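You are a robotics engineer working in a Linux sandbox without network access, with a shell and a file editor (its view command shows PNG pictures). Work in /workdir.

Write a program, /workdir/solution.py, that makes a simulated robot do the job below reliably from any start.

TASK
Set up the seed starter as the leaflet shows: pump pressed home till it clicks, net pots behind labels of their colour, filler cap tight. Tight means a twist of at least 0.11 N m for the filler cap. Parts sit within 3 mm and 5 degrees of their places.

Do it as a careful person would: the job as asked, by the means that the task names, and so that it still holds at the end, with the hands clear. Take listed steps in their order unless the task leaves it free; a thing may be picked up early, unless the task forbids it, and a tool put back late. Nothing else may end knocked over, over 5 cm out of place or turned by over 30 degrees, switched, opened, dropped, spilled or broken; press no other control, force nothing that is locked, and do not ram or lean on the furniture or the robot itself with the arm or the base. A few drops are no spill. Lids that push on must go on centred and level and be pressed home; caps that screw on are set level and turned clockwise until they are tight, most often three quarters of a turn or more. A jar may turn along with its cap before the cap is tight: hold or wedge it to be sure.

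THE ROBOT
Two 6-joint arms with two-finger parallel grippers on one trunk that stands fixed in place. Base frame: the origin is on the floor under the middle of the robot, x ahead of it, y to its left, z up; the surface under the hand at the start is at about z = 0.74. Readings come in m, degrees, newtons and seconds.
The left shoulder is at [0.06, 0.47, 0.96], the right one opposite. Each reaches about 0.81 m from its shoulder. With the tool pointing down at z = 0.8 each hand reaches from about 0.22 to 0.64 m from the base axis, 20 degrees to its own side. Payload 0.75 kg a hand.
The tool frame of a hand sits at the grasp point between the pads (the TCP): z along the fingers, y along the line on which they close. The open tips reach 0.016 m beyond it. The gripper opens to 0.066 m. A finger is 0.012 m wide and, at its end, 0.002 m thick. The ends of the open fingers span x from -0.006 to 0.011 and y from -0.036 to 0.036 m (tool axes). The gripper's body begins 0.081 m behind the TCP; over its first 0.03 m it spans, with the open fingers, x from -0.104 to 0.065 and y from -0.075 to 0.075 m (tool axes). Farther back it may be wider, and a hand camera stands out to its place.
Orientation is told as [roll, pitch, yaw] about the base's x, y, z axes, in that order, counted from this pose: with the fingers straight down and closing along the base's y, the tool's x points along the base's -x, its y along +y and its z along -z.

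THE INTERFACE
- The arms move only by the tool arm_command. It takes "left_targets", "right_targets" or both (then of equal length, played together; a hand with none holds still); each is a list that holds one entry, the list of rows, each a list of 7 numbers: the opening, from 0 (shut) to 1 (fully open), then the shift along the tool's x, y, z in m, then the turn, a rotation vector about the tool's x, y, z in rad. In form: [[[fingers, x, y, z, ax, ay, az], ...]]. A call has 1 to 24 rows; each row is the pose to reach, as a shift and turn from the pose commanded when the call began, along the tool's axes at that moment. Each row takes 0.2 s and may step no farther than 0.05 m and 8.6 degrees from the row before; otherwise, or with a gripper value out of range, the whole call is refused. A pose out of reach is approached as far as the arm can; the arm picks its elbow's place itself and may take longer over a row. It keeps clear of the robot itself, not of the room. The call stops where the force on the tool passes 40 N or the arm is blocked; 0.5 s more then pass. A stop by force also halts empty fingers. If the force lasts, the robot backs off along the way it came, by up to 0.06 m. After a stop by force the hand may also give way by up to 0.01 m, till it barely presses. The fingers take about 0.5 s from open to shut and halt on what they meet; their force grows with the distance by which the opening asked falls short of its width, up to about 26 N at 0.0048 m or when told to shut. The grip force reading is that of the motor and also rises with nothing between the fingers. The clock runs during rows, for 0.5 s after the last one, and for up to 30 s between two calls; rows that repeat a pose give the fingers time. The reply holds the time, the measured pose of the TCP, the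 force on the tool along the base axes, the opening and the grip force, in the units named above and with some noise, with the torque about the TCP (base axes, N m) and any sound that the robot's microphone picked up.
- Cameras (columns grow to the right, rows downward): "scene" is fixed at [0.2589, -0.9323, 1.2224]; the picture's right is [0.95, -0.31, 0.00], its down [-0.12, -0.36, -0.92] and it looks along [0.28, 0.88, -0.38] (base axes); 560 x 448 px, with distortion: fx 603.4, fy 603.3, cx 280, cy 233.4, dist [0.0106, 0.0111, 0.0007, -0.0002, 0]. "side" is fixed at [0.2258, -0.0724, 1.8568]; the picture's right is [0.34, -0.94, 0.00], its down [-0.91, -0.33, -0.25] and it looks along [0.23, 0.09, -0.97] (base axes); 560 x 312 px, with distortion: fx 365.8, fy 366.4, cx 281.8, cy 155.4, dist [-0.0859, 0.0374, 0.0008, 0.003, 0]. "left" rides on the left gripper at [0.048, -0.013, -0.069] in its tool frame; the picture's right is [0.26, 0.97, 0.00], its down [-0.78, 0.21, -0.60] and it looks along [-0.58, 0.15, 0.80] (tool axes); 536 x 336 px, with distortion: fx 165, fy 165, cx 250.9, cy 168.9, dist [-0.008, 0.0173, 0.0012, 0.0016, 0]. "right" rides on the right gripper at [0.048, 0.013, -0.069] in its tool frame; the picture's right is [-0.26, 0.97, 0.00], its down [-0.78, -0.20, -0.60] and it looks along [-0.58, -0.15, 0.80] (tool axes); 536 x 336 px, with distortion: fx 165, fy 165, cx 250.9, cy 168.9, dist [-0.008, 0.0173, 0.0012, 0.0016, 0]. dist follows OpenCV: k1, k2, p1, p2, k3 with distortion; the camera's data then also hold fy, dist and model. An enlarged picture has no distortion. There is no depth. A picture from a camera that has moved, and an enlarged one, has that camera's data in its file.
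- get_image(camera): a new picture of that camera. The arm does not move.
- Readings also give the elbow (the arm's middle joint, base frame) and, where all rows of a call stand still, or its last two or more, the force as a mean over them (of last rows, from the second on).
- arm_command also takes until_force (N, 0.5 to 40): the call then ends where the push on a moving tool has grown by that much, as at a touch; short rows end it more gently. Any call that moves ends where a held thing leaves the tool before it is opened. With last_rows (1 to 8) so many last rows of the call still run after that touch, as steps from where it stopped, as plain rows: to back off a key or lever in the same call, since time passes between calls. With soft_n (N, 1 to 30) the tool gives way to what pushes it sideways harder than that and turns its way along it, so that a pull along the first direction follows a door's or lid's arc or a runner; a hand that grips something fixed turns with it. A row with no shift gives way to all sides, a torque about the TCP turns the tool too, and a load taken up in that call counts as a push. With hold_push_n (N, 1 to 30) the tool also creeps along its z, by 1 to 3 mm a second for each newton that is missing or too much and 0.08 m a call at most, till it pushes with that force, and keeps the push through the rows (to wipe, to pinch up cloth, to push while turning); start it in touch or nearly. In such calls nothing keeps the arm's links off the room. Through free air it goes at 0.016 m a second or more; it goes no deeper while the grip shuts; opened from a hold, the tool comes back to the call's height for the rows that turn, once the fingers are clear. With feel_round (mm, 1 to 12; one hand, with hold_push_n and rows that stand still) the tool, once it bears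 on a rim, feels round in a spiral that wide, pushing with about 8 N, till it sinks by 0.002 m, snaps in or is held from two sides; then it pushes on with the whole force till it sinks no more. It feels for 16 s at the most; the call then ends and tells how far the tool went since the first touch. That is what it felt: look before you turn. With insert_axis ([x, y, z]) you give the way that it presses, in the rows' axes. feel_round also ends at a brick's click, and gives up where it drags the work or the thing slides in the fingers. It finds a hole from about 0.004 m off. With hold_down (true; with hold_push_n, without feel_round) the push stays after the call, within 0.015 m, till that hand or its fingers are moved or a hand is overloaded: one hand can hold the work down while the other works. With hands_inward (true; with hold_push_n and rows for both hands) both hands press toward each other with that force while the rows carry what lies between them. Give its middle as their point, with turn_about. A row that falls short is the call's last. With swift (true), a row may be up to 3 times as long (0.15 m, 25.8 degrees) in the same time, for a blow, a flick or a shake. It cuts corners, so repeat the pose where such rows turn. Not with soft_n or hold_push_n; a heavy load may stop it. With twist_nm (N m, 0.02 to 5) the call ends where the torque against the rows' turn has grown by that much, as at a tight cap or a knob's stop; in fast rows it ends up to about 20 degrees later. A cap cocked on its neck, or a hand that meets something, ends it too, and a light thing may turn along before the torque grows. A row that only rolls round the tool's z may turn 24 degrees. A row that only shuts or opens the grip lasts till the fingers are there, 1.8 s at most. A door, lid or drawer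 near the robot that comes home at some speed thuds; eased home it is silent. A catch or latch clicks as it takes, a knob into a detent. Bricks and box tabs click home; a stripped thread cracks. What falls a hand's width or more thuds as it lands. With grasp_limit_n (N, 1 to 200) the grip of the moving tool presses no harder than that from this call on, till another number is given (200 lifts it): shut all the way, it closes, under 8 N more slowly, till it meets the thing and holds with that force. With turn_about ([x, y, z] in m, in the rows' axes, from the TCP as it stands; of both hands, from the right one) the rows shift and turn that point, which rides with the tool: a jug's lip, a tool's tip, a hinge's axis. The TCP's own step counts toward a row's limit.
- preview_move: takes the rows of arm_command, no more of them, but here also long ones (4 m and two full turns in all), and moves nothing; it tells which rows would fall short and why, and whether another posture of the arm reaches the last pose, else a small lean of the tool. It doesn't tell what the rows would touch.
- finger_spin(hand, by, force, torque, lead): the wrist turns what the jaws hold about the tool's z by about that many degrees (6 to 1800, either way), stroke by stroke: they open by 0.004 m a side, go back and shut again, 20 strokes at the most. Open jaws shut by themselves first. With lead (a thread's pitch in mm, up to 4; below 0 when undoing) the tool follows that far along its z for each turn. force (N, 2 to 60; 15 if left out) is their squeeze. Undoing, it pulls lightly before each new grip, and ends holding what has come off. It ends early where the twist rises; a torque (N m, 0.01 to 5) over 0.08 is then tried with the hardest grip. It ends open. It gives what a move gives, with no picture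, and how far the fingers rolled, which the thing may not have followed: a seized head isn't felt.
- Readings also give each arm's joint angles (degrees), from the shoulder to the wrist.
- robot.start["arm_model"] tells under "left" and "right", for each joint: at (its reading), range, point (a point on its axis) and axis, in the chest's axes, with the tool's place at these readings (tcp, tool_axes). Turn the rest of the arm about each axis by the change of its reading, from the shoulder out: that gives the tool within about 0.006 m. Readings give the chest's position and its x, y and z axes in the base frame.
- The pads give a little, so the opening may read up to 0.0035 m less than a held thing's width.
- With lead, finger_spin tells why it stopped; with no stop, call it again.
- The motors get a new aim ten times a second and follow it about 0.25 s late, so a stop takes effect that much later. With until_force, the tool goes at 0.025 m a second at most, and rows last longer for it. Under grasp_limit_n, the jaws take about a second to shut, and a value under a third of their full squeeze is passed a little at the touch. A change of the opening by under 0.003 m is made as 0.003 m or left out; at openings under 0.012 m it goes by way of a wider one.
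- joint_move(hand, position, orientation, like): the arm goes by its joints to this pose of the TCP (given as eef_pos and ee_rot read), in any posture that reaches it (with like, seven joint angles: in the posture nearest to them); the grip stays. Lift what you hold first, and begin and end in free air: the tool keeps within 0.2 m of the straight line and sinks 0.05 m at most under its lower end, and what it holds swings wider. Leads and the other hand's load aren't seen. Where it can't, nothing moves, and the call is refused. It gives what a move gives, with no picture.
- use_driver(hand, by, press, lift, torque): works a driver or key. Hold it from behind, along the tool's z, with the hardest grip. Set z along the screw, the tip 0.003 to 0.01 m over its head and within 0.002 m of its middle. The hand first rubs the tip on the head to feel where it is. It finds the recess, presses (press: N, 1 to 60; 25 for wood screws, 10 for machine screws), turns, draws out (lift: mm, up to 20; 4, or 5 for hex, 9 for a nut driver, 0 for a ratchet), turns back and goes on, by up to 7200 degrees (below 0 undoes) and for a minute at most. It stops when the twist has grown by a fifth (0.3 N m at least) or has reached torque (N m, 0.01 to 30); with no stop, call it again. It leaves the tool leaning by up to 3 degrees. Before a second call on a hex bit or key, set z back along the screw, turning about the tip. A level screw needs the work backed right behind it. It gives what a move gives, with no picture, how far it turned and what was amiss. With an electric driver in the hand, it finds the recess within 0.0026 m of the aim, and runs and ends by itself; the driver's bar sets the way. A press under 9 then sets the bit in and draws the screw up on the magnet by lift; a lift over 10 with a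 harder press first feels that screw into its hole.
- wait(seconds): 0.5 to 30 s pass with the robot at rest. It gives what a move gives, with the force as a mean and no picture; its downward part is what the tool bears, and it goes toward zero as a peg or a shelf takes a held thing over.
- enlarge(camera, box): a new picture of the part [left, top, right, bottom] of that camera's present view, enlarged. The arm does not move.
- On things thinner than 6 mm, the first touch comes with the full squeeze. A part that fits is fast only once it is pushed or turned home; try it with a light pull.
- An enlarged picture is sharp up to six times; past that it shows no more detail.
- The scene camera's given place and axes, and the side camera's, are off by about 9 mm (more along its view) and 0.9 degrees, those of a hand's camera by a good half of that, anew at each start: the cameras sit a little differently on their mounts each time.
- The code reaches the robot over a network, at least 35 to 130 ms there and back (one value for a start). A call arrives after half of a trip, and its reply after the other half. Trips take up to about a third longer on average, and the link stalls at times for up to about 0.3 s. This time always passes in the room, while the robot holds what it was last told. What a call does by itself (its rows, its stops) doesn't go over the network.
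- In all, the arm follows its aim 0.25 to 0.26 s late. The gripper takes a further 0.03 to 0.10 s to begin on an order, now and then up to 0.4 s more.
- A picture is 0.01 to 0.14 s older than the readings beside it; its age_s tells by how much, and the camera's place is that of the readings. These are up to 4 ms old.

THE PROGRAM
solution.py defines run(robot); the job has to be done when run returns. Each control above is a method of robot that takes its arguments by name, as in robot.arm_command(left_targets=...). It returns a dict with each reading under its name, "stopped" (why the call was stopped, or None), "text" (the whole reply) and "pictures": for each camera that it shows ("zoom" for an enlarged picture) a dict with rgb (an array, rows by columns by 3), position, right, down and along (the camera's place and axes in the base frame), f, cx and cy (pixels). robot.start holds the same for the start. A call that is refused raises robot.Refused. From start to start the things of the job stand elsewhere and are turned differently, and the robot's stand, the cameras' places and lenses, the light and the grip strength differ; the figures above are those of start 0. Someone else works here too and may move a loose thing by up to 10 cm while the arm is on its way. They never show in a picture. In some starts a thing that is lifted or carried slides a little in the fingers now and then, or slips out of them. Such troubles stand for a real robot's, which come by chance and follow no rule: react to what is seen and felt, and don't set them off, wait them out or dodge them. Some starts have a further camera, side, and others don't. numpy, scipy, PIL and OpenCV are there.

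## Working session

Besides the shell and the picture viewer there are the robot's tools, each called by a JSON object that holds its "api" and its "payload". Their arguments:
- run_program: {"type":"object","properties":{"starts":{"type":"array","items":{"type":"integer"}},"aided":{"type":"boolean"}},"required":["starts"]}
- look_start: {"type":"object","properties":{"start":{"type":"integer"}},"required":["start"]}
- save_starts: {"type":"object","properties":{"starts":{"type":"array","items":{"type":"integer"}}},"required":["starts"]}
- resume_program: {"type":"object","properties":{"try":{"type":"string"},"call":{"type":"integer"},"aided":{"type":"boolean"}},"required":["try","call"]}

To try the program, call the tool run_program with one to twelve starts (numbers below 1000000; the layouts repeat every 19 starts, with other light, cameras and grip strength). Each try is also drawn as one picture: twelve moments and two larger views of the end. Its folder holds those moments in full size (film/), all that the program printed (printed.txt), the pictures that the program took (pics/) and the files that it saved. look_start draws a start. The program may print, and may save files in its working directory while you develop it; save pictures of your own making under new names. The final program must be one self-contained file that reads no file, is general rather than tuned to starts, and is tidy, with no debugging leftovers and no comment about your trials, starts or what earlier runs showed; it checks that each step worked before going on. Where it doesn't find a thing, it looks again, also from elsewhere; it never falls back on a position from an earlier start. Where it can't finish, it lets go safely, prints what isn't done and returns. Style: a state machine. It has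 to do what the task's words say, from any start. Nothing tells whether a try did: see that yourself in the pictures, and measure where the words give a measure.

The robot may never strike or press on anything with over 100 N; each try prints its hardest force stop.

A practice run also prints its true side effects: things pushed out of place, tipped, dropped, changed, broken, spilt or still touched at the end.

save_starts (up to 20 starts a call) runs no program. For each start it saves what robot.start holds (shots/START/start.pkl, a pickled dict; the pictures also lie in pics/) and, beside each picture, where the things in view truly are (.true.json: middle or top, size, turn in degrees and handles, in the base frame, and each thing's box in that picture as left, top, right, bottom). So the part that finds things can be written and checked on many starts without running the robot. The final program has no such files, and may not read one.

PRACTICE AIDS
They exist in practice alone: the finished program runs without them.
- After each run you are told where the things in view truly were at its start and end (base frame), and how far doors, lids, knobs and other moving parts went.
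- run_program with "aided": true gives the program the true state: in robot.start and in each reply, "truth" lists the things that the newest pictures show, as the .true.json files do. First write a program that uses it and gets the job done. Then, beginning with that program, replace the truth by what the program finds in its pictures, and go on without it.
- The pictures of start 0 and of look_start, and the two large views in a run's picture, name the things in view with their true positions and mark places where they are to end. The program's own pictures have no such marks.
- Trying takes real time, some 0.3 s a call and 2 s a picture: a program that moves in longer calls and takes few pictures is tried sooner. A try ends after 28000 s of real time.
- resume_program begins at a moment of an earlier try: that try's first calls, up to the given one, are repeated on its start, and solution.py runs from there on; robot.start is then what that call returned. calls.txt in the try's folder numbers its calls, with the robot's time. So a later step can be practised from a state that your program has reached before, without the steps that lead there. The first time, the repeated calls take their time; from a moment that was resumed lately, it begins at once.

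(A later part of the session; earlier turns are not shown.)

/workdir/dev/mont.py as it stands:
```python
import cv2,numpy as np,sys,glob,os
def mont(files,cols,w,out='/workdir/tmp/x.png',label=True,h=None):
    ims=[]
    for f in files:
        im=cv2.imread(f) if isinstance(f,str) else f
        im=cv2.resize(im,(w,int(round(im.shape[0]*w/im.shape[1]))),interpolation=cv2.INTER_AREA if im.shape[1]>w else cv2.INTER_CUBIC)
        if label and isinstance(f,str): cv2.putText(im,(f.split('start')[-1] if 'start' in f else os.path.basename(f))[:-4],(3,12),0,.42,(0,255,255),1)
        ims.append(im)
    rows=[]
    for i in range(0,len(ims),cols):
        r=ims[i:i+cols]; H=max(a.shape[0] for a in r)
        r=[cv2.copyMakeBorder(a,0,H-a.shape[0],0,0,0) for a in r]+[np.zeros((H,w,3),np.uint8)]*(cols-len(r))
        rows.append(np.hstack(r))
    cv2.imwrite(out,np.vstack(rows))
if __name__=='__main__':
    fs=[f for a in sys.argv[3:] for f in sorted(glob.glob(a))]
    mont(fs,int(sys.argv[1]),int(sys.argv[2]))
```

```bash
cd /workdir; cat src/mb*.py src/m9*.py
```

```text
# ------------------------------------------------------------------------------ handling

CREEP = 2.5 * MM
SLIDE_FORCE = 5.0
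# Readings of the wrist, in N m; they include about 0.06 of its own friction.
TWIST_FELT, TWIST_TIGHT = 0.13, 0.29


def backed(hand, distance):
    return hand @ shift(-UP * distance)


def move_freely(arm, hand, step=0.012):
    if arm.go(hand, step):
        raise Trouble(f"the {arm.side} hand was stopped: {arm.reply['stopped']}")


def hover(world, arm, hand, opening):
    """Brings the open hand to where it begins its approach to a pose."""
    give_way(world, arm)
    arm.opening = opening
    world.travel(arm, arm.solve(backed(hand, STANDOFF)))


def close_on(arm, hand, grip, squeeze):
    """Approaches a pose along the fingers and shuts them there."""
    move_freely(arm, backed(hand, 0.55 * STANDOFF))
    arm.settle(backed(hand, 0.55 * STANDOFF), 1.5 * MM)
    move_freely(arm, hand, 2 * CREEP)
    if length(arm.hand()[:3, 3] - hand[:3, 3]) > 6 * MM:
        raise Trouble("the fingers met something on their way to a grip")
    arm.settle(hand, 1.2 * MM, tries=2)
    shut_on(arm, grip, squeeze)


def shut_on(arm, grip, squeeze):
    arm.grip(0, squeeze)
    for _ in range(4):
        if arm.width > grip.width + 2 * MM:
            arm.pause()
    if not -6 * MM < arm.width - grip.width < 4 * MM:
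        raise Trouble(f"the fingers shut to {arm.width / MM:.0f} mm instead of {grip.width / MM:.0f}")


def let_go(arm, opening):
    """Opens the fingers and draws them back."""
    arm.held = None
    arm.grip(opening)
    move_freely(arm, backed(arm.hand(), 0.3 * STANDOFF), 2 * CREEP)
    move_freely(arm, backed(arm.hand(), 0.7 * STANDOFF))


def withdraw(world, arm):
    """Gets a hand clear after a failed step: upward with what it holds, or backward with open fingers."""
    if arm.held and abs(arm.width - arm.grasp.width) > 8 * MM:
        world.things.remove(arm.held)
        arm.held = None
    if not arm.held and arm.opening == 0:
        arm.relax()
        arm.grip(arm.width + 6 * MM)
    for _ in range(4):
        if world.room(arm, arm.joints, ignore=[other for other in world.arms]) > 25 * MM:
            return
        ways = [raised(arm.hand(), 20 * MM), backed(arm.hand(), 20 * MM)]
        ways = [way for way in ways[::1 if arm.held else -1] if np.isfinite(strain(arm.solve(way)))]
        if not ways or arm.go(ways[0], 2 * CREEP):
            return


def slide(arm, hands):
    """Drags what the hand holds along a row of poses, leaning into the friction, and closes in on the last."""
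    ways = unit(np.diff(hands[:, :3, 3], axis=0) * [1, 1, 0])
    if arm.follow(arm.solve(hands[1:]), np.c_[SLIDE_FORCE * ways, 0 * ways]):
        raise Trouble(f"the tank does not slide: {arm.reply['stopped']}")
    lead = np.zeros(6)
    for _ in range(3):
        miss = arm.solve(hands[-1]) - arm.joints
        if length(hands[-1, :2, 3] - arm.hand()[:2, 3]) < 6 * MM and np.abs(miss).max() < 3 * DEG:
            return
        lead = np.clip(lead + 0.7 * miss, -5 * DEG, 5 * DEG)
        push = SLIDE_FORCE * unit((hands[-1, :3, 3] - arm.hand()[:3, 3]) * [1, 1, 0])
        if arm.follow(np.linspace(arm.joints, arm.joints + miss + lead, 5)[1:], np.r_[push, 0, 0, 0]):
            return


class Fitter:
    """Moves the part in a hand about its seat; heights and offsets are counted from there."""

    def __init__(self, world, arm, seat):
        self.world, self.arm, self.seat = world, arm, seat

    def hand(self, height, offset=(0.0, 0.0), tilt=np.eye(4)):
        return self.seat @ shift([*offset, height]) @ tilt @ self.arm.grasp.pose

    @property
    def place(self):
        """Where the part's foot is."""
        return (inverse(self.seat) @ self.arm.hand() @ self.arm.hold)[:3, 3]

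    def poise(self, height, offset=(0.0, 0.0), tilt=np.eye(4), within=0.7 * MM):
        move_freely(self.arm, self.hand(height, offset, tilt), 3 * CREEP)
        self.arm.settle(self.hand(height, offset, tilt), within, self.arm.hold[:3, 3])

    def centre(self, height):
        """Centres the part, which hangs free, as finely as the arm can."""
        self.arm.settle(self.hand(height), 0.6 * MM, self.arm.hold[:3, 3], 8)

    def push(self, down, sideways=(0.0, 0.0)):
        """The wrench at the fingertips for a force at the part's foot."""
        force = self.seat[:3, :3] @ [*sideways, -down]
        return np.r_[force, np.cross(self.arm.hand()[:3, :3] @ self.arm.hold[:3, 3], force)]

    def lower(self, height, offset=(0.0, 0.0), tilt=np.eye(4), force=0.0, sideways=(0.0, 0.0), step=CREEP):
        """Lowers the part toward a height, pushing as told, and tells at what height it stays."""
        self.arm.go(self.hand(height, offset, tilt), step, push=self.push(force, sideways), rest=1)
        return self.place[Z]

    def enter_straight(self, mouth, offset=(0.0, 0.0)):
        """Tells whether the part goes into its seat when it is lowered with an offset."""
        self.poise(mouth + 4 * MM, offset)
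        return self.lower(mouth - 7 * MM, offset) < mouth - 3 * MM

    def feel_rim(self, mouth):
        """The height at which the part bears on the rim of its seat."""
        self.poise(mouth + 4 * MM, (4 * MM, 4 * MM), within=1.5 * MM)
        rim = self.lower(mouth - 6 * MM, (4 * MM, 4 * MM))
        self.rise(6 * MM)
        return max(rim, mouth - 4 * MM)

    def rise(self, height):
        move_freely(self.arm, raised(self.arm.hand(), height), CREEP)

    def enter_by_corner(self, mouth, half, dip, sway, corner, over):
        """Dips one corner of a square end into its seat, slides it against both walls and rights the part.

        An end that goes aside by more than `sway` has missed the walls. `over` tells that the part
        has the hole and goes over its seat.
        """
        pivot, slope = np.r_[corner * half, 0], corner * dip / (2 * half)
        tilts = shift(pivot) @ rigid(np.outer([1, 0.5, 0], [0, 0, 0, -slope[Y], slope[X], 0])) @ shift(-pivot)
        clear = corner * (2 * MM if over else -2 * MM)
        if not np.isfinite(strain(self.arm.solve(self.hand(mouth + 4 * MM, clear, tilts[0])))):
            return False
        self.poise(mouth + 4 * MM, clear, tilts[0])
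        corner_height = self.lower(mouth - dip - MM, clear, tilts[0], force=1.0) - dip
        for tilt in tilts:
            self.lower(min(corner_height, mouth - dip + MM) - 2 * MM, -clear * (2.0 if over else 0.5), tilt, 1.5,
                       -np.sign(clear) * (1.0 if over else 1.5), step=MM)
            if length(self.place[:2]) > sway:
                self.rise(8 * MM)
                return False
        return self.lower(max(mouth - 9 * MM, -MM), force=2.0) < mouth - 4.5 * MM


OFFSETS = np.array([(0, 0), (1, 0), (-0.5, 0.87), (-0.5, -0.87), (0.5, 0.87), (-1, 0), (0.5, -0.87)])
# These are let go while they hang centred in or over their seats, and slide the rest of the way.
SLIDING = (CONE, DOME)
# These have to be pressed or screwed home, and then stay.
LOCKING = (PUMP, CAP)
# Half the sides of the end that enters, how far one corner of it dips first, and how far its seat may sway.
SQUARE_ENDS = {DECK: (94.5, 23.5, 4.5, 7), POST: (11, 7, 2.2, 6), HOOD: (8, 5, 1.9, 14)}


def set_down(fitter):
    fitter.poise(8 * MM, within=2 * MM)
    fitter.lower(-0.5 * MM)
    fitter.arm.relax()


def hang_over(fitter, slot):
    """Brings a dome just over the rim of its pot: taken farther by the hand, it drags the pot and the deck about."""
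    fitter.poise(slot.mouth + 4 * MM, within=1.5 * MM)
    fitter.centre(slot.mouth + MM)


def insert(fitter, slot, gap):
    """Finds the way into the seat, and lowers the part until it rests there or is within a gap of it."""
    if slot.kind in SQUARE_ENDS:
        *half, dip, sway = np.array(SQUARE_ENDS[slot.kind]) * MM
        # The camera sees the post end on, and so tells the height of its foot poorly.
        mouth = fitter.feel_rim(slot.mouth) if slot.kind is POST else slot.mouth
        entered = any(fitter.enter_by_corner(mouth, np.array(half), dip, sway, corner, slot.kind is HOOD)
                      for corner in CORNERS)
    else:
        entered = any(fitter.enter_straight(slot.mouth, offset) for offset in OFFSETS * 1.8 * MM)
    if not entered:
        raise Misfit(f"the {slot.kind.name} does not go in")
    if slot.kind is CONE:
        fitter.lower(gap + 2 * MM, step=1.6 * CREEP)
        fitter.centre(gap + MM)
    elif slot.kind not in (CAP, DOME):
        fitter.lower(gap - 0.5 * MM, step=1.6 * CREEP)
    if slot.kind in SQUARE_ENDS and not gap:
        for force in (12.0, 22.0, 32.0):
            fitter.lower(-MM, force=force)
    if fitter.place[Z] > gap + 9 * MM or length(fitter.place[:2]) > 8 * MM:
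        raise Misfit(f"the {slot.kind.name} does not go home")


def press_home(fitter):
    """Presses harder and harder until the catch is heard."""
    for force in range(4, 45, 4):
        if fitter.arm.heard("snap"):
            fitter.lower(-MM, force=force)
            return
        fitter.lower(-MM, force=force)
    raise Misfit("the pump did not click")


def free_stroke(fitter, height, opening):
    """The longest clockwise sweep about the seat, in steps of 2 degrees, that the wrist and its surroundings allow."""
    turns = about(Z, -np.arange(-360, 361, 2) * DEG)
    joints = fitter.arm.solve(fitter.hand(height, tilt=turns))
    fine = (strain(joints) < 6) & (fitter.world.room(fitter.arm, joints, opening) > 2.5 * MM)
    fine[1:] &= np.abs(np.diff(joints, axis=0)).max(1) < 15 * DEG
    runs = np.split(np.arange(len(fine)), np.flatnonzero(~fine))
    return turns[max((run[fine[run]] for run in runs), key=len)[:100]]


def screw_on(fitter):
    """Turns the cap on the neck, stroke by stroke, until it resists well beyond the twist that is asked for."""
    arm, turned, twists = fitter.arm, 0, [0.0]
    opening, height = arm.grasp.width + 5 * MM, fitter.place[Z]
    arm.grasp = replace(CAP.grips[0])
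    while turned < 1200:
        height = np.clip(height, MM, 5 * MM)
        turns = free_stroke(fitter, height, opening)
        if len(turns) < 15:
            raise Trouble("there is no room to turn the cap")
        arm.relax()
        arm.grip(opening)
        arm.follow(joint_path(arm, [arm.joints, arm.solve(fitter.hand(height, tilt=turns[0]))])[1:])
        arm.settle(fitter.hand(height, tilt=turns[0]))
        shut_on(arm, arm.grasp, CAP.squeeze)
        index = 0
        while index < len(turns) - 1:
            stride = min(4 if twists[-1] < TWIST_FELT else 1, len(turns) - 1 - index)
            index, turned = index + stride, turned + 2 * stride
            arm.go(fitter.hand(fitter.place[Z], tilt=turns[index]), push=fitter.push(3.0), rest=1)
            twists.append(arm.twist)
            if min(twists[-2:]) > TWIST_TIGHT or np.mean(twists[-12:]) > 0.8 * TWIST_TIGHT:
                return
        height = fitter.place[Z]
    raise Misfit("the cap does not get tight")
# ------------------------------------------------------------------------------ planning

STANDOFF = 55 * MM
LEAST_ROOM = 1.5 * MM
REGRASP_COST = 9.0
WORK_SPOTS = [(0.38, 0.27), (0.38, -0.27), (0.42, 0.0)]


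@dataclass(eq=False)
class Berth:
    """A pose in which a part is picked up or put down.

    The part is free once it has risen by `rise`; the fingers open by `play` on each side.
    `toll` is the cost of leaving the part here for good. Only a berth on the tank has a `gap`,
    which is how far it lies above the part's seat.
    """
    pose: np.ndarray
    rise: float = 25 * MM
    play: float = 8 * MM
    toll: float = np.inf
    gap: float = None
    cost: float = 0.0

    @property
    def snug(self):
        return self.gap is not None

    def opening(self, grip):
        return min(grip.width + 2 * self.play, WIDE_OPEN)


@dataclass(eq=False)
class Move:
    """The next thing to do with a part: an arm picks it up, or puts it down, with the part in this pose."""
    arm: Arm
    grip: Grip
    berth: Berth
    pose: np.ndarray
    cost: float


def reach_cost(arm, hands):
    """What it costs to hold the hand in each pose, leaving aside what is in its way."""
    return strain(arm.solve(hands)) + 1.2 * (np.pi - lean_of(hands)) ** 2


def access_cost(world, arm, thing, berth, grip, hands):
    """What it costs to reach each pose of the hand, with the ways to it and away from it."""
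    ways = [hands @ shift(-UP * STANDOFF * part) for part in (0, 0.3, 0.6, 1)]
    joints = arm.solve(np.array(ways + [shift(UP * berth.rise * part) @ hands for part in (0.5, 1)]))
    cost = reach_cost(arm, hands) - strain(joints[0]).clip(0, 99) + strain(joints).max(0)
    cost[np.ptp(joints, axis=0).max(-1) > 40 * DEG] = np.inf
    usable = np.isfinite(cost)
    if usable.any():
        rooms = world.rooms(arm, joints[:, usable], berth.opening(grip), (thing, *world.arms)).min(1)
        cost[usable] += np.where(rooms > LEAST_ROOM, 5 * np.exp(-rooms / (4 * MM)), np.inf).sum(0)
    return cost


def plan_move(world, thing, berths):
    """The first move of the cheapest way to take a part from the first berth to one where it may stay.

    The way may lead over other berths, to change the grip or the hand. Costs are first reckoned
    without obstacles, and made exact wherever the cheapest way passes. None if there is no way.
    """
    kind, holder = thing.kind, world.holder(thing)
    grips = kind.grips + ([holder.grasp] if holder else [])
    poses = np.array([berth.pose for berth in berths])[:, None] @ kind.twins
    hands = poses[:, None] @ np.array([grip.pose for grip in grips])[:, None]
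    lowest = (hands[..., Z, :3] @ HAND_CORNERS.T).min(-1) + hands[..., Z, 3]
    extra = np.array([[berth.cost + (grip.cost if grip.fits or not berth.snug else np.inf) for grip in grips]
                      for berth in berths])[..., None]
    costs = np.stack([np.where(lowest > TABLE_TOP, reach_cost(arm, hands) + extra, np.inf) for arm in world.arms], 1)
    exact = np.zeros(costs.shape[:3], bool)
    if holder:
        costs[0], exact[0] = np.inf, True
        costs[0, world.arms.index(holder), -1] = 0
    while True:
        total, way = cheapest_way(costs.min(-1), np.array([berth.toll for berth in berths]), bool(holder))
        if not np.isfinite(total):
            return None
        unchecked = [step for step in way if not exact[step]]
        if not unchecked:
            berth, arm, grip = step = way[1 if holder else 0]
            return Move(world.arms[arm], grips[grip], berths[berth], poses[berth, costs[step].argmin()], total)
        for berth, arm, grip in unchecked:
            exact[berth, arm, grip] = True
            costs[berth, arm, grip] = extra[berth, grip] + access_cost(
                world, world.arms[arm], thing, berths[berth], grips[grip], hands[berth, grip])


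def cheapest_way(costs, tolls, held):
    """The least total cost over up to four carries, and the (berth, arm, grip) of each pick and put."""
    puts = costs.reshape(len(costs), -1).copy()
    picks = costs.copy()
    picks[1:, :, -1] += np.inf if held else 0
    picks, puts[0] = picks.reshape(puts.shape), np.inf
    reached, ways = np.r_[0, np.full(len(costs) - 1, np.inf)], [[]] * len(costs)
    best = np.inf, []
    for _ in range(4):
        lifted = reached[:, None] + picks
        source, carried = lifted.argmin(0), lifted.min(0) + puts
        ways = [ways[source[hold]] + [(source[hold], hold), (berth, hold)]
                for berth, hold in enumerate(carried.argmin(1))]
        reached = carried.min(1)
        if (reached + tolls).min() < best[0]:
            best = (reached + tolls).min(), ways[(reached + tolls).argmin()]
        reached = reached + REGRASP_COST
    return best[0], [(berth, *divmod(hold, costs.shape[2])) for berth, hold in best[1]]


def free_berths(world, thing, keep_clear=(), toll=np.inf):
    """Level places with room around them where a part can be put down, for each way in which it can rest."""
    kind, floor = thing.kind, CELLS[::2, ::2] + (MAT_TOP + 6 * MM) * UP
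    obstacles = world.obstacles((thing, TABLE, world.mat, *world.arms)) + world.doubts + list(keep_clear)
    room = np.min([obstacle.distance(floor) for obstacle in obstacles], 0) * world.table[::2, ::2]
    spots = floor[6:-20:4, 40:-40:4].reshape(-1, 3)
    spots[:, Z] = world.ground(spots)
    berths = []
    for rest in kind.rests:
        turns = full_turn(12) if abs(rest[Z, Z]) < 0.9 else full_turn(12)[:12 // kind.symmetry if kind.symmetry else 1]
        for pose in about(Z, turns) @ rest:
            poses = shift(spots) @ pose
            clear = cell_values(room, apply(poses, kind.points)).min(1)
            usable = (clear > 10 * MM) & world.rests_level(kind, poses, 6 * MM)
            costs = np.where(usable, 5 * np.exp(-clear / 0.015), np.inf)
            for home in WORK_SPOTS:
                ranks = costs + 10 * length(spots[:, :2] - home)
                for _ in range(1 if len(turns) > 6 else 3):
                    best = ranks.argmin()
                    if np.isfinite(ranks[best]):
                        berths.append(Berth(poses[best], toll=toll + 4 * (rest[Z, Z] < 0.9), cost=costs[best]))
                    ranks[length(spots - spots[best]) < 50 * MM] = np.inf
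    return berths


def tank_goal(world, tank):
    """Where both hands reach the tank from above: level, in the middle and square to the robot."""
    across = np.c_[CELLS[:, 0, X], np.zeros((len(CELLS), 2))]
    edge = across[np.argmax(world.over_mat(across) > 0), X]
    x = min(0.31, edge - 82 * MM) if edge > 0.365 else max(0.31, edge + 72 * MM)
    return planar(x, 0, world.ground(np.array([x, 0, 0])), np.copysign(np.pi / 2, yaw_of(tank.pose)))


def plan_tank_way(world, tank):
    """Poses along which the tank can slide to its goal, and the parts that stand in the way; or None."""
    goal = tank_goal(world, tank)
    outline = np.vstack([section(125, 64, 10, 10), block_points([block(120, 60, 0, 10, 10)], 15 * MM)])
    obstacles = world.obstacles((tank, *tank.riders, TABLE, world.mat, *world.arms))
    loose = np.array([obstacle in world.things and obstacle.kind is not POST for obstacle in obstacles])
    progress = np.linspace(0, 1, 41)
    best, least = None, np.inf
    variants = grid([0, -0.03, 0.03, -0.06, 0.06], [0, -0.015, 0.015], [0.1, 0.25, 0.45], [0.3, 0.5])
    for bend, aside, begin, span in variants:
        places = tank.pose[:3, 3] + np.outer(progress, goal[:3, 3] + [0, aside, 0] - tank.pose[:3, 3])
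        places[:, Y] += bend * np.sin(np.pi * progress)
        yaws = yaw_of(tank.pose) + wrap(yaw_of(goal) - yaw_of(tank.pose)) * np.clip((progress - begin) / span, 0, 1)
        way = planar(places[:, X], places[:, Y], world.ground(places), yaws)
        rooms = np.array([obstacle.distance(apply(way, outline)).min(1) for obstacle in obstacles])
        grazed = rooms.min(1) < np.minimum(18 * MM, rooms[:, 0] - 3 * MM)
        cost = (np.where(grazed, np.where(loose, 1, np.inf), 0.3 * np.exp(-rooms.min(1) / 0.02)).sum()
                + 10 * abs(bend) + 25 * abs(aside) + 0.3 * begin - 0.2 * span)
        if cost < least:
            best, least = (way, [obstacle for obstacle, hit in zip(obstacles, grazed) if hit]), cost
    return best


def plan_pull(world, tank, way):
    """The arm and grip that take the tank farthest along its way, and the number of poses that they reach."""
    options, berth = [], Berth(tank.pose, rise=0.0)
    for arm in world.arms:
        for grip in TANK.grips:
            hands = way @ grip.pose
            first = access_cost(world, arm, tank, berth, grip, hands[:1])[0]
            if np.isfinite(first):
                joints = arm.solve(hands)
                costs = np.maximum(reach_cost(arm, hands), strain(arm.solve(hands @ shift(-UP * STANDOFF))))
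                fine = (costs < 6) & (world.room(arm, joints, grip.width, (tank, *tank.riders, *world.arms)) > 8 * MM)
                fine[1:] &= np.abs(np.diff(joints, axis=0)).max(1) < 15 * DEG
                count = np.append(fine, False).argmin()
                if count > 4:
                    shortfall = 15 * (1 - count / len(way)) + 4 * (count < len(way))
                    cost = first + costs[:count].mean() + grip.cost + shortfall
                    options.append((Move(arm, grip, berth, tank.pose, cost), count))
    return min(options, key=lambda option: option[0].cost, default=None)
```

```bash
cd /workdir; cat src/mc*.py
```

```text
# --------------------------------------------------------------------- the state machine

TRIES_PER_PART, TRIES_IN_ALL, STEPS_IN_ALL = 10, 40, 900


class Job:
    """The state machine. Each state is a method that does one step and returns the next state."""

    def __init__(self, robot):
        self.arms = [Arm(robot, side) for side in ("left", "right")]
        self.world, self.calibration = World(self.arms), Calibration(self.arms)
        self.views, self.slots, self.labels = [], [], None
        self.tank = self.tank_way = None
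        self.tank_just_seen = self.inspection_due = False
        self.pulls = self.tank_searches = 0
        self.part = self.slot = self.move = None
        self.troubles, self.steps = [], 0
        self.state = "wake"

    @property
    def failures(self):
        """How often the work on the current place has gone wrong."""
        return self.troubles.count(self.slot)

    def step(self):
        self.steps += 1
        if self.steps == STEPS_IN_ALL:
            self.state = "finish"
        try:
            self.state = getattr(self, self.state)()
        except Exception as trouble:
            print(f"{self.state}: {trouble}")
            self.state = self.state_after(trouble)

    def state_after(self, trouble):
        self.troubles.append(self.slot)
        if self.state in ("pick", "pull_tank") and self.move:
            self.move.grip.cost += 2.0
        if self.state in ("finish", "clear_hands"):
            return "clear_hands" if self.failures < 3 else "done"
        if self.failures >= TRIES_PER_PART or len(self.troubles) >= TRIES_IN_ALL:
            return "finish"
        return "retry" if isinstance(trouble, Misfit) and self.failures % 3 else "recover"

    # Getting to know the table.

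    def wake(self):
        """Each hand camera finds its own fingers, and so its place on the hand."""
        for arm in self.arms:
            for turn in (0, 35, -35):
                self.world.travel(arm, REST_POSTURE + np.eye(6)[5] * turn * DEG)
                sighting = sight_fingers(snap(arm, apply(arm.hand(), -12 * MM * UP), 0.08))
                if sighting.match > 0.65:
                    self.calibration.add(sighting, of_tank=False)
                    break
        return "survey_table"

    def survey_table(self):
        self.views = survey(self.world, unit(UP - [0.15 * (len(self.troubles) % 3), 0, 0]))
        for arm in self.arms:
            arm.colour_cast = colour_cast([view for view in self.views if view.arm is arm])
        if self.world.mat:
            find_fixtures(self.world, self.views)
        return "find_tank"

    def find_tank(self):
        """Tries the places where the tank was or seems to be, and calibrates the arms on it."""
        self.tank_searches += 1
        chart = Chart(self.world, self.views, but=self.world.things)
        guesses = [poses[len(poses) // 4] for poses in chart.guesses(TANK, 4)]
        for guess in ([self.tank.pose] if self.tank else []) + guesses:
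            point = apply(guess, TANK.mesh.centre)
            view = self.look_at_tank(nearest_arm(self.world, point), point, 0.25)
            sightings = [self.sight_tank(view, guess @ turn, [], False) for turn in about(Z, [0, np.pi]) if view]
            if any(sightings):
                best = max(filter(None, sightings), key=lambda sighting: sighting.merit)
                if self.tank is None:
                    self.tank = Thing(TANK, best.pose)
                    self.world.things.append(self.tank)
                self.tank_came_to(best.pose, self.first(view.arm))
                self.tank_searches = 0
                return "find_parts"
        raise Trouble("the tank was not found")

    def look_at_tank(self, arm, point, field, earlier=()):
        """A picture from above; after a search in vain, from the side of the post, where the hood hides little."""
        slanted = self.tank is not None and self.tank_searches > 1
        aspect = (unit(UP + 0.8 * self.tank.pose[:3, Y]), 4.0) if slanted else ()
        return look_at(self.world, arm, point, [0.24, 0.3], field, earlier, *aspect)

    def sight_tank(self, view, pose, occluders, sure):
        """Fits the tank, of which a part that has slipped from the hand may hide some: the deck its whole opening."""
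        tank = self.tank
        if self.part and self.part.kind is DECK:
            tank = Thing(TANK, tank.pose, [*tank.riders, Thing(DECK, tank.pose @ shift(np.array(DECK_SEAT) * MM))])
        return sight_tank(view, tank, pose, occluders, sure, self.tank_searches)

    def tank_came_to(self, pose, arms):
        """Takes note that the tank stands about there now, and measures it with these arms."""
        self.tank.move_to(self.world.settled(TANK, planar(*pose[:3, 3], yaw_of(pose))))
        level = self.world.mat is None or self.world.rests_level(TANK, self.tank.pose, 8 * MM)
        self.calibration.new_station(self.tank.pose, *(() if level else (4 * DEG, 4 * MM)))
        count = 3 if self.world.mat else 5
        for arm in arms:
            if not arm.held and self.view_tank(arm, count) < count - 1:
                raise Trouble("the tank was not seen well enough")
        self.tank_just_seen = True

    def first(self, arm):
        return sorted(self.arms, key=lambda other: other is not arm)

    def view_tank(self, arm, count):
        """Looks at the tank from several sides, which calibrates the arm; tells how many looks showed it."""
        views, shown = [], 0
        while shown < count and len(views) < count + 3:
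            view = self.look_at_tank(arm, self.tank.centre, 0.23, views)
            if view is None:
                break
            views.append(view)
            sighting = self.sight_tank(view, self.tank.pose, self.world.others(self.tank), shown > 1)
            if sighting:
                self.calibration.add(sighting)
                self.tank.move_to(self.calibration.tank)
                shown += 1
        return shown

    def find_parts(self):
        """Finds all loose parts afresh; where they were last seen serves only as a hint."""
        world = self.world
        find_fixtures(world, self.views)
        known = [self.tank, *self.tank.riders] + [arm.held for arm in self.arms if arm.held]
        if self.slot and self.part and self.part not in known and self.found_at_seat():
            known.append(self.part)
        former, world.things = [thing for thing in world.things if thing not in known], known
        world.fixtures.append(UNSURVEYED)
        for effort in range(4):
            if self.missing() and effort == 2:
                self.views += survey(world, unit(UP - [0.5, 0, 0]))
            for doubt in world.doubts[:5] if effort % 2 else []:
                self.views += look_around(world, doubt.centre, 2, 0.12 + doubt.kind.mesh.radius, 0.1)
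            self.find_missing(former + world.doubts * bool(effort), 0.03 if effort % 2 else 0.18)
        world.fixtures.remove(UNSURVEYED)
        posts = [thing.pose for thing in world.things if thing.kind is POST and thing not in known]
        world.holders = [Obstacle(POST_HOLDER, pose) for pose in posts if lean_of(pose) < 10 * DEG] or world.holders
        self.views = []
        return "read_labels"

    def missing(self):
        kinds = list(KIT)
        for thing in self.world.others(self.tank):
            kinds.remove(thing.kind)
        return kinds

    def find_missing(self, hints, margin):
        chart, missing = Chart(self.world, self.views), self.missing()
        for kind in dict.fromkeys(missing):
            count, hinted = missing.count(kind), [[thing.pose] for thing in hints if thing.kind is kind]
            found = chart.find(kind, count, margin, chain(hinted, chart.guesses(kind, 3 * count + 11)))
            self.world.things += found
            chart.explain(found)
        self.world.doubts = chart.doubts

    def found_at_seat(self):
        """Tells whether the current part is seen in, on or just beside its seat, and takes note of its pose."""
        part, seat = self.part, self.seat()
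        if length((part.centre - apply(seat, part.kind.mesh.centre))[:2]) > 0.12:
            return False
        views = look_around(self.world, apply(seat, part.kind.mesh.centre), 3, 0.1 + part.kind.mesh.radius)
        for start in seat, raised(seat, self.slot.mouth / 2), raised(seat, self.slot.mouth):
            loose = spread(start, apply(start, part.kind.mesh.centre), 7 * MM, 7 * MM, 10 * DEG, 10 * DEG)
            pose = sight_in_all(self.world, views, part, start, loose, 12 * MM, 0.1)
            if pose is not None and not self.world.phantom(part.kind, pose):
                part.pose = pose
                return True
        return False

    def read_labels(self):
        """Reads the colours of the labels, if the tank's front can be seen where it stands."""
        views, hues = [], 0
        toward, point = unit(UP - self.tank.pose[:3, Y]), apply(self.tank.pose, np.array([0, -64, 31]) * MM)
        for arm in self.arms * 2:
            if self.labels is None and (self.tank_placed() or toward[X] < 0.3):
                view = look_at(self.world, arm, point, [0.2, 0.26], 0.18, views, toward, 8)
                if view:
                    views.append(view)
                    hues += label_hues(self.world, view, self.tank)
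                    self.labels = label_order(hues)
        if not self.tank_placed():
            return "clear_way"
        if self.labels is None:
            raise Trouble("the labels could not be read")
        self.slots = self.slots or leaflet_slots(self.labels)
        return "next_part"

    # Bringing the tank within reach.

    def tank_placed(self):
        """Whether the tank stands well; one that cannot be brought there may stay farther off."""
        off = motion_of(inverse(tank_goal(self.world, self.tank)) @ self.tank.pose)
        worst = max(length(off[:2]) / (28 * MM), abs(off[5]) / (12 * DEG), lean_of(self.tank.pose) / (1.2 * DEG))
        return worst < (1 if self.pulls < 5 else 4)

    def clear_way(self):
        self.part = self.slot = self.move = None
        plan = plan_tank_way(self.world, self.tank)
        if plan is None:
            self.pulls += 2
            raise Trouble("the tank has no way to the front")
        self.tank_way, blockers = plan
        self.part = next(iter([arm.held for arm in self.arms if arm.held] + blockers), None)
        return "plan" if self.part else "pull_tank"

    def pull_tank(self):
        self.pulls += 1
        plan = plan_pull(self.world, self.tank, self.tank_way)
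        if plan is None:
            raise Trouble("no hand can take hold of the tank")
        self.move, count = plan
        arm, grip = self.move.arm, self.move.grip
        hover(self.world, arm, self.tank.pose @ grip.pose, self.move.berth.opening(grip))
        self.watch_tank(arm)
        close_on(arm, self.tank.pose @ grip.pose, grip, TANK.squeeze)
        try:
            slide(arm, self.tank_way[:count] @ grip.pose)
        finally:
            self.tank.move_to(arm.hand() @ inverse(grip.pose))
        arm.relax()
        let_go(arm, self.move.berth.opening(grip))
        self.tank_came_to(self.tank.pose, self.first(arm))
        return "read_labels"

    def watch_tank(self, arm):
        """Checks the tank's pose in a picture from where the hand is, and sharpens it for work nearby."""
        view, expected = snap(arm, self.tank.centre, 0.2), self.calibration.tank
        near = spread(expected, arm.hand()[:3, 3], 2 * MM, 2 * MM, 0.5 * DEG, 0.5 * DEG)
        sighting = sight(self.world, view, self.tank, near, 4 * MM, expected)
        moved = length(apply(sighting.pose, TANK.points) - apply(expected, TANK.points)).max()
        if sighting.match > 0.62 and moved < 3 * MM:
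            self.calibration.add(sighting)
            self.tank.move_to(sight(self.world, view, self.tank, near / 9, pose=self.calibration.tank).pose)
        elif not (self.tank_just_seen and sighting.match > 0.4):
            raise Trouble("the tank is not where it was")
        self.tank_just_seen = False

    # Moving one part.

    def next_part(self):
        """Takes up the leaflet's next step, with the part that is in hand or nearest to its seat."""
        self.slot = next((slot for slot in self.slots if slot.thing is None), None)
        if self.slot is None:
            return "inspect" if self.inspection_due else "finish"
        kind, goal = self.slot.kind, apply(self.seat(), self.slot.kind.mesh.centre)
        for arm in self.arms:
            if arm.held and arm.held.kind is not kind:
                self.put_aside(arm)
        loose = [thing for thing in self.world.things if thing.kind is kind and thing not in self.tank.riders]
        self.part = min(loose, key=lambda thing: 0 if self.world.holder(thing) else length(thing.centre - goal),
                        default=None)
        if self.part is None:
            return "search"
        if self.inspection_due:
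            return "inspect"
        seated = length(self.part.centre - goal) < 7 * MM and not self.world.holder(self.part)
        return "check" if seated and (self.slot.secured or kind not in LOCKING) else "plan"

    def seat(self):
        return self.tank.pose @ self.slot.pose

    def plan(self):
        """Chooses the next pick or put: straight to the goal if that is good, else by way of the table."""
        world, part = self.world, self.part
        on_tank = self.slot and self.tank.distance(part.points).min() < 15 * MM
        berths = [Berth(part.pose, self.slot.rise, 4 * MM) if on_tank else Berth(part.pose)]
        if self.slot:
            berths += [Berth(raised(self.seat(), gap), self.slot.rise - gap, 3 * MM, 400 * gap, gap)
                       for gap in np.arange(0, self.slot.drop + MM, 2 * MM)]
            self.move = plan_move(world, part, berths)
            if self.move is None or self.move.cost > REGRASP_COST + 4:
                self.move = plan_move(world, part, berths + free_berths(world, part))
        else:
            lane = [Obstacle([block(135, 74, 10, 0, 62)], pose) for pose in self.tank_way[::2]]
            self.move = plan_move(world, part, berths + free_berths(world, part, lane, 0.0))
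        if self.move is None:
            raise Trouble(f"no way to move the {part.kind.name}")
        return "carry" if self.move.arm.held else "pick"

    def pick(self):
        world, part, move, arm = self.world, self.part, self.move, self.move.arm
        grip = replace(move.grip, pose=inverse(part.pose) @ move.pose @ move.grip.pose)
        hover(world, arm, part.pose @ grip.pose, move.berth.opening(grip))
        sighting = sight_resting(world, close_up(arm, part), part)
        if not credible(sighting, part.kind):
            raise Trouble(f"the {part.kind.name} is not where it was")
        former, part.pose = Thing(part.kind, part.pose), sighting.pose
        if length(part.pose[:3, Z] - former.pose[:3, Z]) > 0.2 or length(part.centre - former.centre) > 25 * MM:
            return "plan"
        world.misses.append(Thing(part.kind, part.pose))
        close_on(arm, part.pose @ grip.pose, grip, part.kind.squeeze)
        arm.held, arm.grasp = part, replace(move.grip)
        if not measure_grasp(world, arm):
            arm.held = None
            raise Trouble(f"the {part.kind.name} is not seen in the fingers")
        world.misses.clear()
        if self.slot and part.kind in LOCKING and move.grip.fits:
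            place = inverse(self.seat()) @ part.pose
            if length(place[:2, 3]) < 5 * MM and place[Z, 3] < 7.5 * MM and lean_of(place) < 10 * DEG:
                self.move = Move(arm, arm.grasp, Berth(self.seat(), play=3 * MM), part.pose, 0.0)
                return "secure"
        move_freely(arm, raised(arm.hand(), move.berth.rise), 2 * CREEP)
        return "plan"

    def carry(self):
        """Brings the part over the place where it goes, and looks at how it sits in the fingers there.

        If that cannot be made out, the part has to be put down and taken anew.
        """
        move, arm = self.move, self.move.arm
        give_way(self.world, arm)
        self.world.travel(arm, arm.solve(raised(move.pose, move.berth.rise) @ arm.grasp.pose))
        if not measure_grasp(self.world, arm, move.berth.snug) and (move.berth.snug or self.failures < 2):
            arm.grasp.fits = False
            raise Trouble(f"the {self.part.kind.name} is not seen in the fingers")
        hands = move.pose[None] @ arm.grasp.pose
        if not np.isfinite(access_cost(self.world, arm, self.part, move.berth, arm.grasp, hands)):
            return "plan"
        return "fit" if move.berth.snug else "put_down"

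    def put_down(self):
        move, arm = self.move, self.move.arm
        set_down(Fitter(self.world, arm, move.pose))
        let_go(arm, move.berth.opening(arm.grasp))
        self.part.pose = self.world.settled(self.part.kind, move.pose)
        return "plan" if self.slot or not np.isfinite(move.berth.toll) else "clear_way"

    def fitter(self):
        """Moves the held part about its seat, turned as the plan has it."""
        twin = about(Z, yaw_of(inverse(self.move.berth.pose) @ self.move.pose))
        return Fitter(self.world, self.move.arm, self.seat() @ twin)

    def fit(self):
        move, arm, slot = self.move, self.move.arm, self.slot
        self.watch_tank(arm)
        fitter, arm.sounds = self.fitter(), ""
        if slot.kind is HOOD:
            self.aim_at_tenon(fitter)
        if slot.kind is DOME and self.failures % 2 == 0:
            hang_over(fitter, slot)
        else:
            insert(fitter, slot, move.berth.gap)
        return "secure"

    def secure(self):
        """Presses the pump home or screws the cap tight, and lets go of whichever part it is."""
        arm, slot = self.move.arm, self.slot
        try:
            if slot.kind is PUMP:
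                press_home(self.fitter())
            if slot.kind is CAP:
                screw_on(self.fitter())
            slot.secured = True
        finally:
            if slot.kind not in SLIDING:
                arm.relax()
            let_go(arm, self.move.berth.opening(arm.grasp))
        if slot.kind is CAP:
            self.tank_came_to(self.tank.pose, [arm])
        return "check"

    def aim_at_tenon(self, fitter):
        """The post has play in its socket: holds the hood aside, so that the camera sees where its top is."""
        post, arm = next(thing for thing in self.tank.riders if thing.kind is POST), fitter.arm
        aside = -22 * MM * unit(apply(inverse(fitter.seat), arm.camera()[:3, 3])[:2])
        move_freely(arm, fitter.hand(self.slot.rise, aside))
        near = spread(post.pose, post.pose[:3, 3], 0.5 * MM, 0.5 * MM, DEG, 1.5 * DEG)
        sighting = sight(self.world, snap(arm, apply(post.pose, 0.12 * UP), 0.08), post, near, 3 * MM)
        if credible(sighting, POST):
            post.pose = sighting.pose
        twist = (yaw_of(inverse(fitter.seat) @ post.pose) + np.pi / 2) % np.pi - np.pi / 2
        tenon = apply(inverse(fitter.seat) @ post.pose, 0.142 * UP)
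        fitter.seat = fitter.seat @ planar(tenon[X], tenon[Y], 0.0, twist)

    def check(self):
        """Accepts the part if it is seen in its place, from where a hand is or else from several sides."""
        part, slot, point = self.part, self.slot, apply(self.seat(), self.part.kind.mesh.centre)
        views = [close_up(arm, part) for arm in self.arms if length(arm.hand()[:3, 3] - part.centre) < 0.15]
        for more in (0, 3):
            views += look_around(self.world, point, more, 0.1 + part.kind.mesh.radius)
            poses = self.seen_in_place(slot, part, views)
            if poses:
                part.pose = poses[(len(poses) - 1) // 2]
                if self.misplacement(slot, part.pose) < (0.8 if slot.kind in SLIDING else 0.9) + 0.1 * self.failures:
                    slot.thing = part
                    self.tank.riders.append(part)
                    self.inspection_due = slot.kind in (CAP, HOOD) or any(arm.heard("thud") for arm in self.arms)
                    return "next_part"
        if not poses:
            raise Trouble(f"the {part.kind.name} is not seen in its place")
        raise Misfit(f"the {part.kind.name} does not sit well")

    def home(self, slot):
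        return self.tank.pose @ slot.pose @ (HOOD_DROOP if slot.kind is HOOD else np.eye(4))

    def misplacement(self, slot, pose):
        """How far a pose is off, as a share of the 3 mm and 5 degrees that the task allows."""
        home, centre = self.home(slot), slot.kind.mesh.centre
        turn = motion_of(inverse(home) @ pose)[3:] * [1, 1, bool(slot.kind.symmetry)]
        return max(length(apply(pose, centre) - apply(home, centre)) / (3 * MM), length(turn) / (5 * DEG))

    def seen_in_place(self, slot, part, views):
        """The part's pose in each view that shows it about in its place, the least misplaced first.

        Depth is poorly seen, so a part that seems neither raised nor cocked is taken to rest on its seat.
        """
        home, poses = self.home(slot), []
        centre = apply(home, slot.kind.mesh.centre)
        loose = spread(home, centre, 2.5 * MM, 3 * MM, 3 * DEG, 3 * DEG)
        seated = spread(home, centre, 2.5 * MM, 0.1 * MM, 0.3 * DEG, 3 * DEG)
        for view in views:
            sighting = sight(self.world, view, part, loose, 5 * MM, home)
            rise = apply(sighting.pose, slot.kind.mesh.centre)[Z] - centre[Z]
            if rise < 2 * MM and lean_of(inverse(home) @ sighting.pose) < 4 * DEG:
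                sighting = sight(self.world, view, part, seated, 4 * MM, home)
            if slot.kind is DECK:
                sighting = best_of_lookalikes(self.world, view, part, sighting)
            poses += [sighting.pose] if credible(sighting, slot.kind) else []
        return sorted(poses, key=lambda pose: self.misplacement(slot, pose))

    # When something has gone wrong, and at the end.

    def retry(self):
        for arm in self.arms:
            withdraw(self.world, arm)
        return "plan"

    def recover(self):
        """Gets the hands clear and looks at everything anew, as any loose thing may have been moved."""
        for arm in self.arms:
            withdraw(self.world, arm)
        self.inspection_due = len(self.tank.riders) > 1 if self.tank else False
        return "survey_table"

    def search(self):
        self.part = hunt(self.world, self.slot.kind, self.tank)
        if self.part is None:
            self.troubles += [self.slot] * 2
            self.world.misses.clear()
            raise Trouble(f"the {self.slot.kind.name} was not found")
        self.world.things.append(self.part)
        return "next_part"

    def inspect(self):
        """Looks over the fitted parts, the uppermost first, and strikes off those that have been upset."""
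        views, upset = look_over(self.world, self.tank), []
        for slot in reversed(self.slots):
            if slot.thing and slot.kind not in LOCKING and self.seen_amiss(slot, views):
                self.slot, self.part, slot.thing = slot, slot.thing, None
                self.tank.riders.remove(self.part)
                self.world.things.remove(self.part)
                upset.append(self.part)
        self.world.things += upset
        self.inspection_due = False
        for arm in self.arms:
            arm.sounds = ""
        if upset:
            raise Trouble("no longer in place: " + ", ".join(part.kind.name for part in upset))
        return "next_part"

    def seen_amiss(self, slot, views):
        """Whether several pictures show a fitted part's place, but none of them the part in it."""
        near = spread(slot.thing.pose, slot.thing.centre, 1.5 * MM, 1.5 * MM, 2 * DEG, 2 * DEG)
        sightings = [sight(self.world, view, slot.thing, near, 3 * MM) for view in views]
        in_place = any(credible(each, slot.kind) and self.misplacement(slot, each.pose) < 1.5 for each in sightings)
        return not in_place and sum(each.share > 0.45 for each in sightings) > 1

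    def finish(self):
        undone = [slot.kind.name for slot in self.slots if slot.thing is None] if self.slots else ["any part"]
        print("Not fitted: " + ", ".join(undone) if undone else "The seed starter is set up.")
        self.slot, self.troubles = None, []
        return "clear_hands"

    def clear_hands(self):
        """Puts down what is still held and takes both hands clear."""
        for arm in self.arms:
            withdraw(self.world, arm)
            if arm.held:
                self.put_aside(arm)
            self.world.travel(arm, REST_POSTURE)
        return "done"

    def put_aside(self, arm):
        """Sets what an arm holds down on the table."""
        self.part = arm.held
        berths = [Berth(self.part.pose)] + free_berths(self.world, self.part, toll=0.0)
        self.move = plan_move(self.world, self.part, berths)
        if self.move is None:
            raise Trouble(f"no place to put the {self.part.kind.name}")
        give_way(self.world, arm)
        self.world.travel(arm, arm.solve(raised(self.move.pose, self.move.berth.rise) @ arm.grasp.pose))
        self.put_down()


def run(robot):
    job = Job(robot)
    while job.state != "done":
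        job.step()
```

```bash
cd /workdir; cat dev/adj.py; ls runs/030_start221 runs/030_start221/film | head -40
```

```text
"""adj.py: can a small part that lies against the tank be planned for?"""
import rep,sys,numpy as np,time,collections
rng=np.random.default_rng(int(sys.argv[1]));t0=time.time()
res=collections.defaultdict(list)
for call in (282,368,447,536,648):
    for n in range(int(sys.argv[2])):
        if n==0: S,r,job=rep.load('029_start196',call,'plan','/workdir/solution.py')
        part,kind,w=job.part,job.part.kind,job.world
        for _ in range(100):
            rest=kind.rests[1] if rng.random()<.8 else kind.rests[2 if kind is not S.PUMP else 1]
            a=rng.uniform(0,2*np.pi);way=np.array([np.cos(a),np.sin(a),0]);yaw=rng.uniform(0,2*np.pi);gap=rng.choice([0,0,4,10])*S.MM
            for d in np.arange(.2,.05,-.001):
                p=job.tank.centre*[1,1,0]+d*way;pose=w.settled(kind,S.planar(p[0],p[1],w.ground(p),yaw)@rest) if w.rests_level(kind,S.planar(p[0],p[1],0,yaw)@rest) else S.planar(p[0],p[1],w.ground(p),yaw)@rest
                if job.tank.distance(S.apply(pose,kind.points)).min()<gap+.001: break
            part.pose=w.settled(kind,pose)
            if min(o.distance(part.points).min() for o in w.things if o is not part and o is not job.tank)>.015 and part.centre[0]>.205: break
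        try: got=job.plan();cost=job.move.cost
        except S.Trouble: cost=np.inf
        loc=S.apply(S.inverse(job.tank.pose),part.centre)*1000
        side='front' if loc[1]<-64 else 'back' if loc[1]>64 else 'end'
        res[kind.name].append((side,round(gap*1000),round(float(cost),1)))
    print(kind.name,sum(np.isinf(x[2]) for x in res[kind.name]),'of',len(res[kind.name]),sorted(res[kind.name]),'%.0fs'%(time.time()-t0),flush=True)
runs/030_start221:
calls.txt
film
film.png
pics
printed.txt
solution.py

runs/030_start221/film:
00_0s.png
01_70s.png
02_160s.png
03_273s.png
04_528s.png
05_811s.png
06_1116s.png
07_1536s.png
08_2101s.png
09_2457s.png
10_2875s.png
11_3245s.png
```

```bash
cd /workdir; python3 dev/mont.py 2 900 start0/pics/000_scene.png start0/pics/000_side.png runs/030_start221/film/11_3245s.png runs/030_start221/film/06_1116s.png; cat start0/pics/000_scene.json | head -50; ls shots | head -50
```

```text
{"position": [0.2589, -0.9323, 1.2224], "right": [0.9518, -0.3069, 0.0], "down": [-0.1177, -0.3649, -0.9236], "along": [0.2834, 0.879, -0.3834], "f": 603.4, "cx": 280.0, "cy": 233.4, "fy": 603.3, "dist": [0.0106, 0.0111, 0.0007, -0.0002, 0], "model": "radial", "age_s": 0.079}0
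1
10
11
12
13
14
15
16
17
18
19
2
20
21
22
23
24
25
26
27
28
29
3
30
31
32
33
34
35
36
37
4
5
6
7
8
9
```

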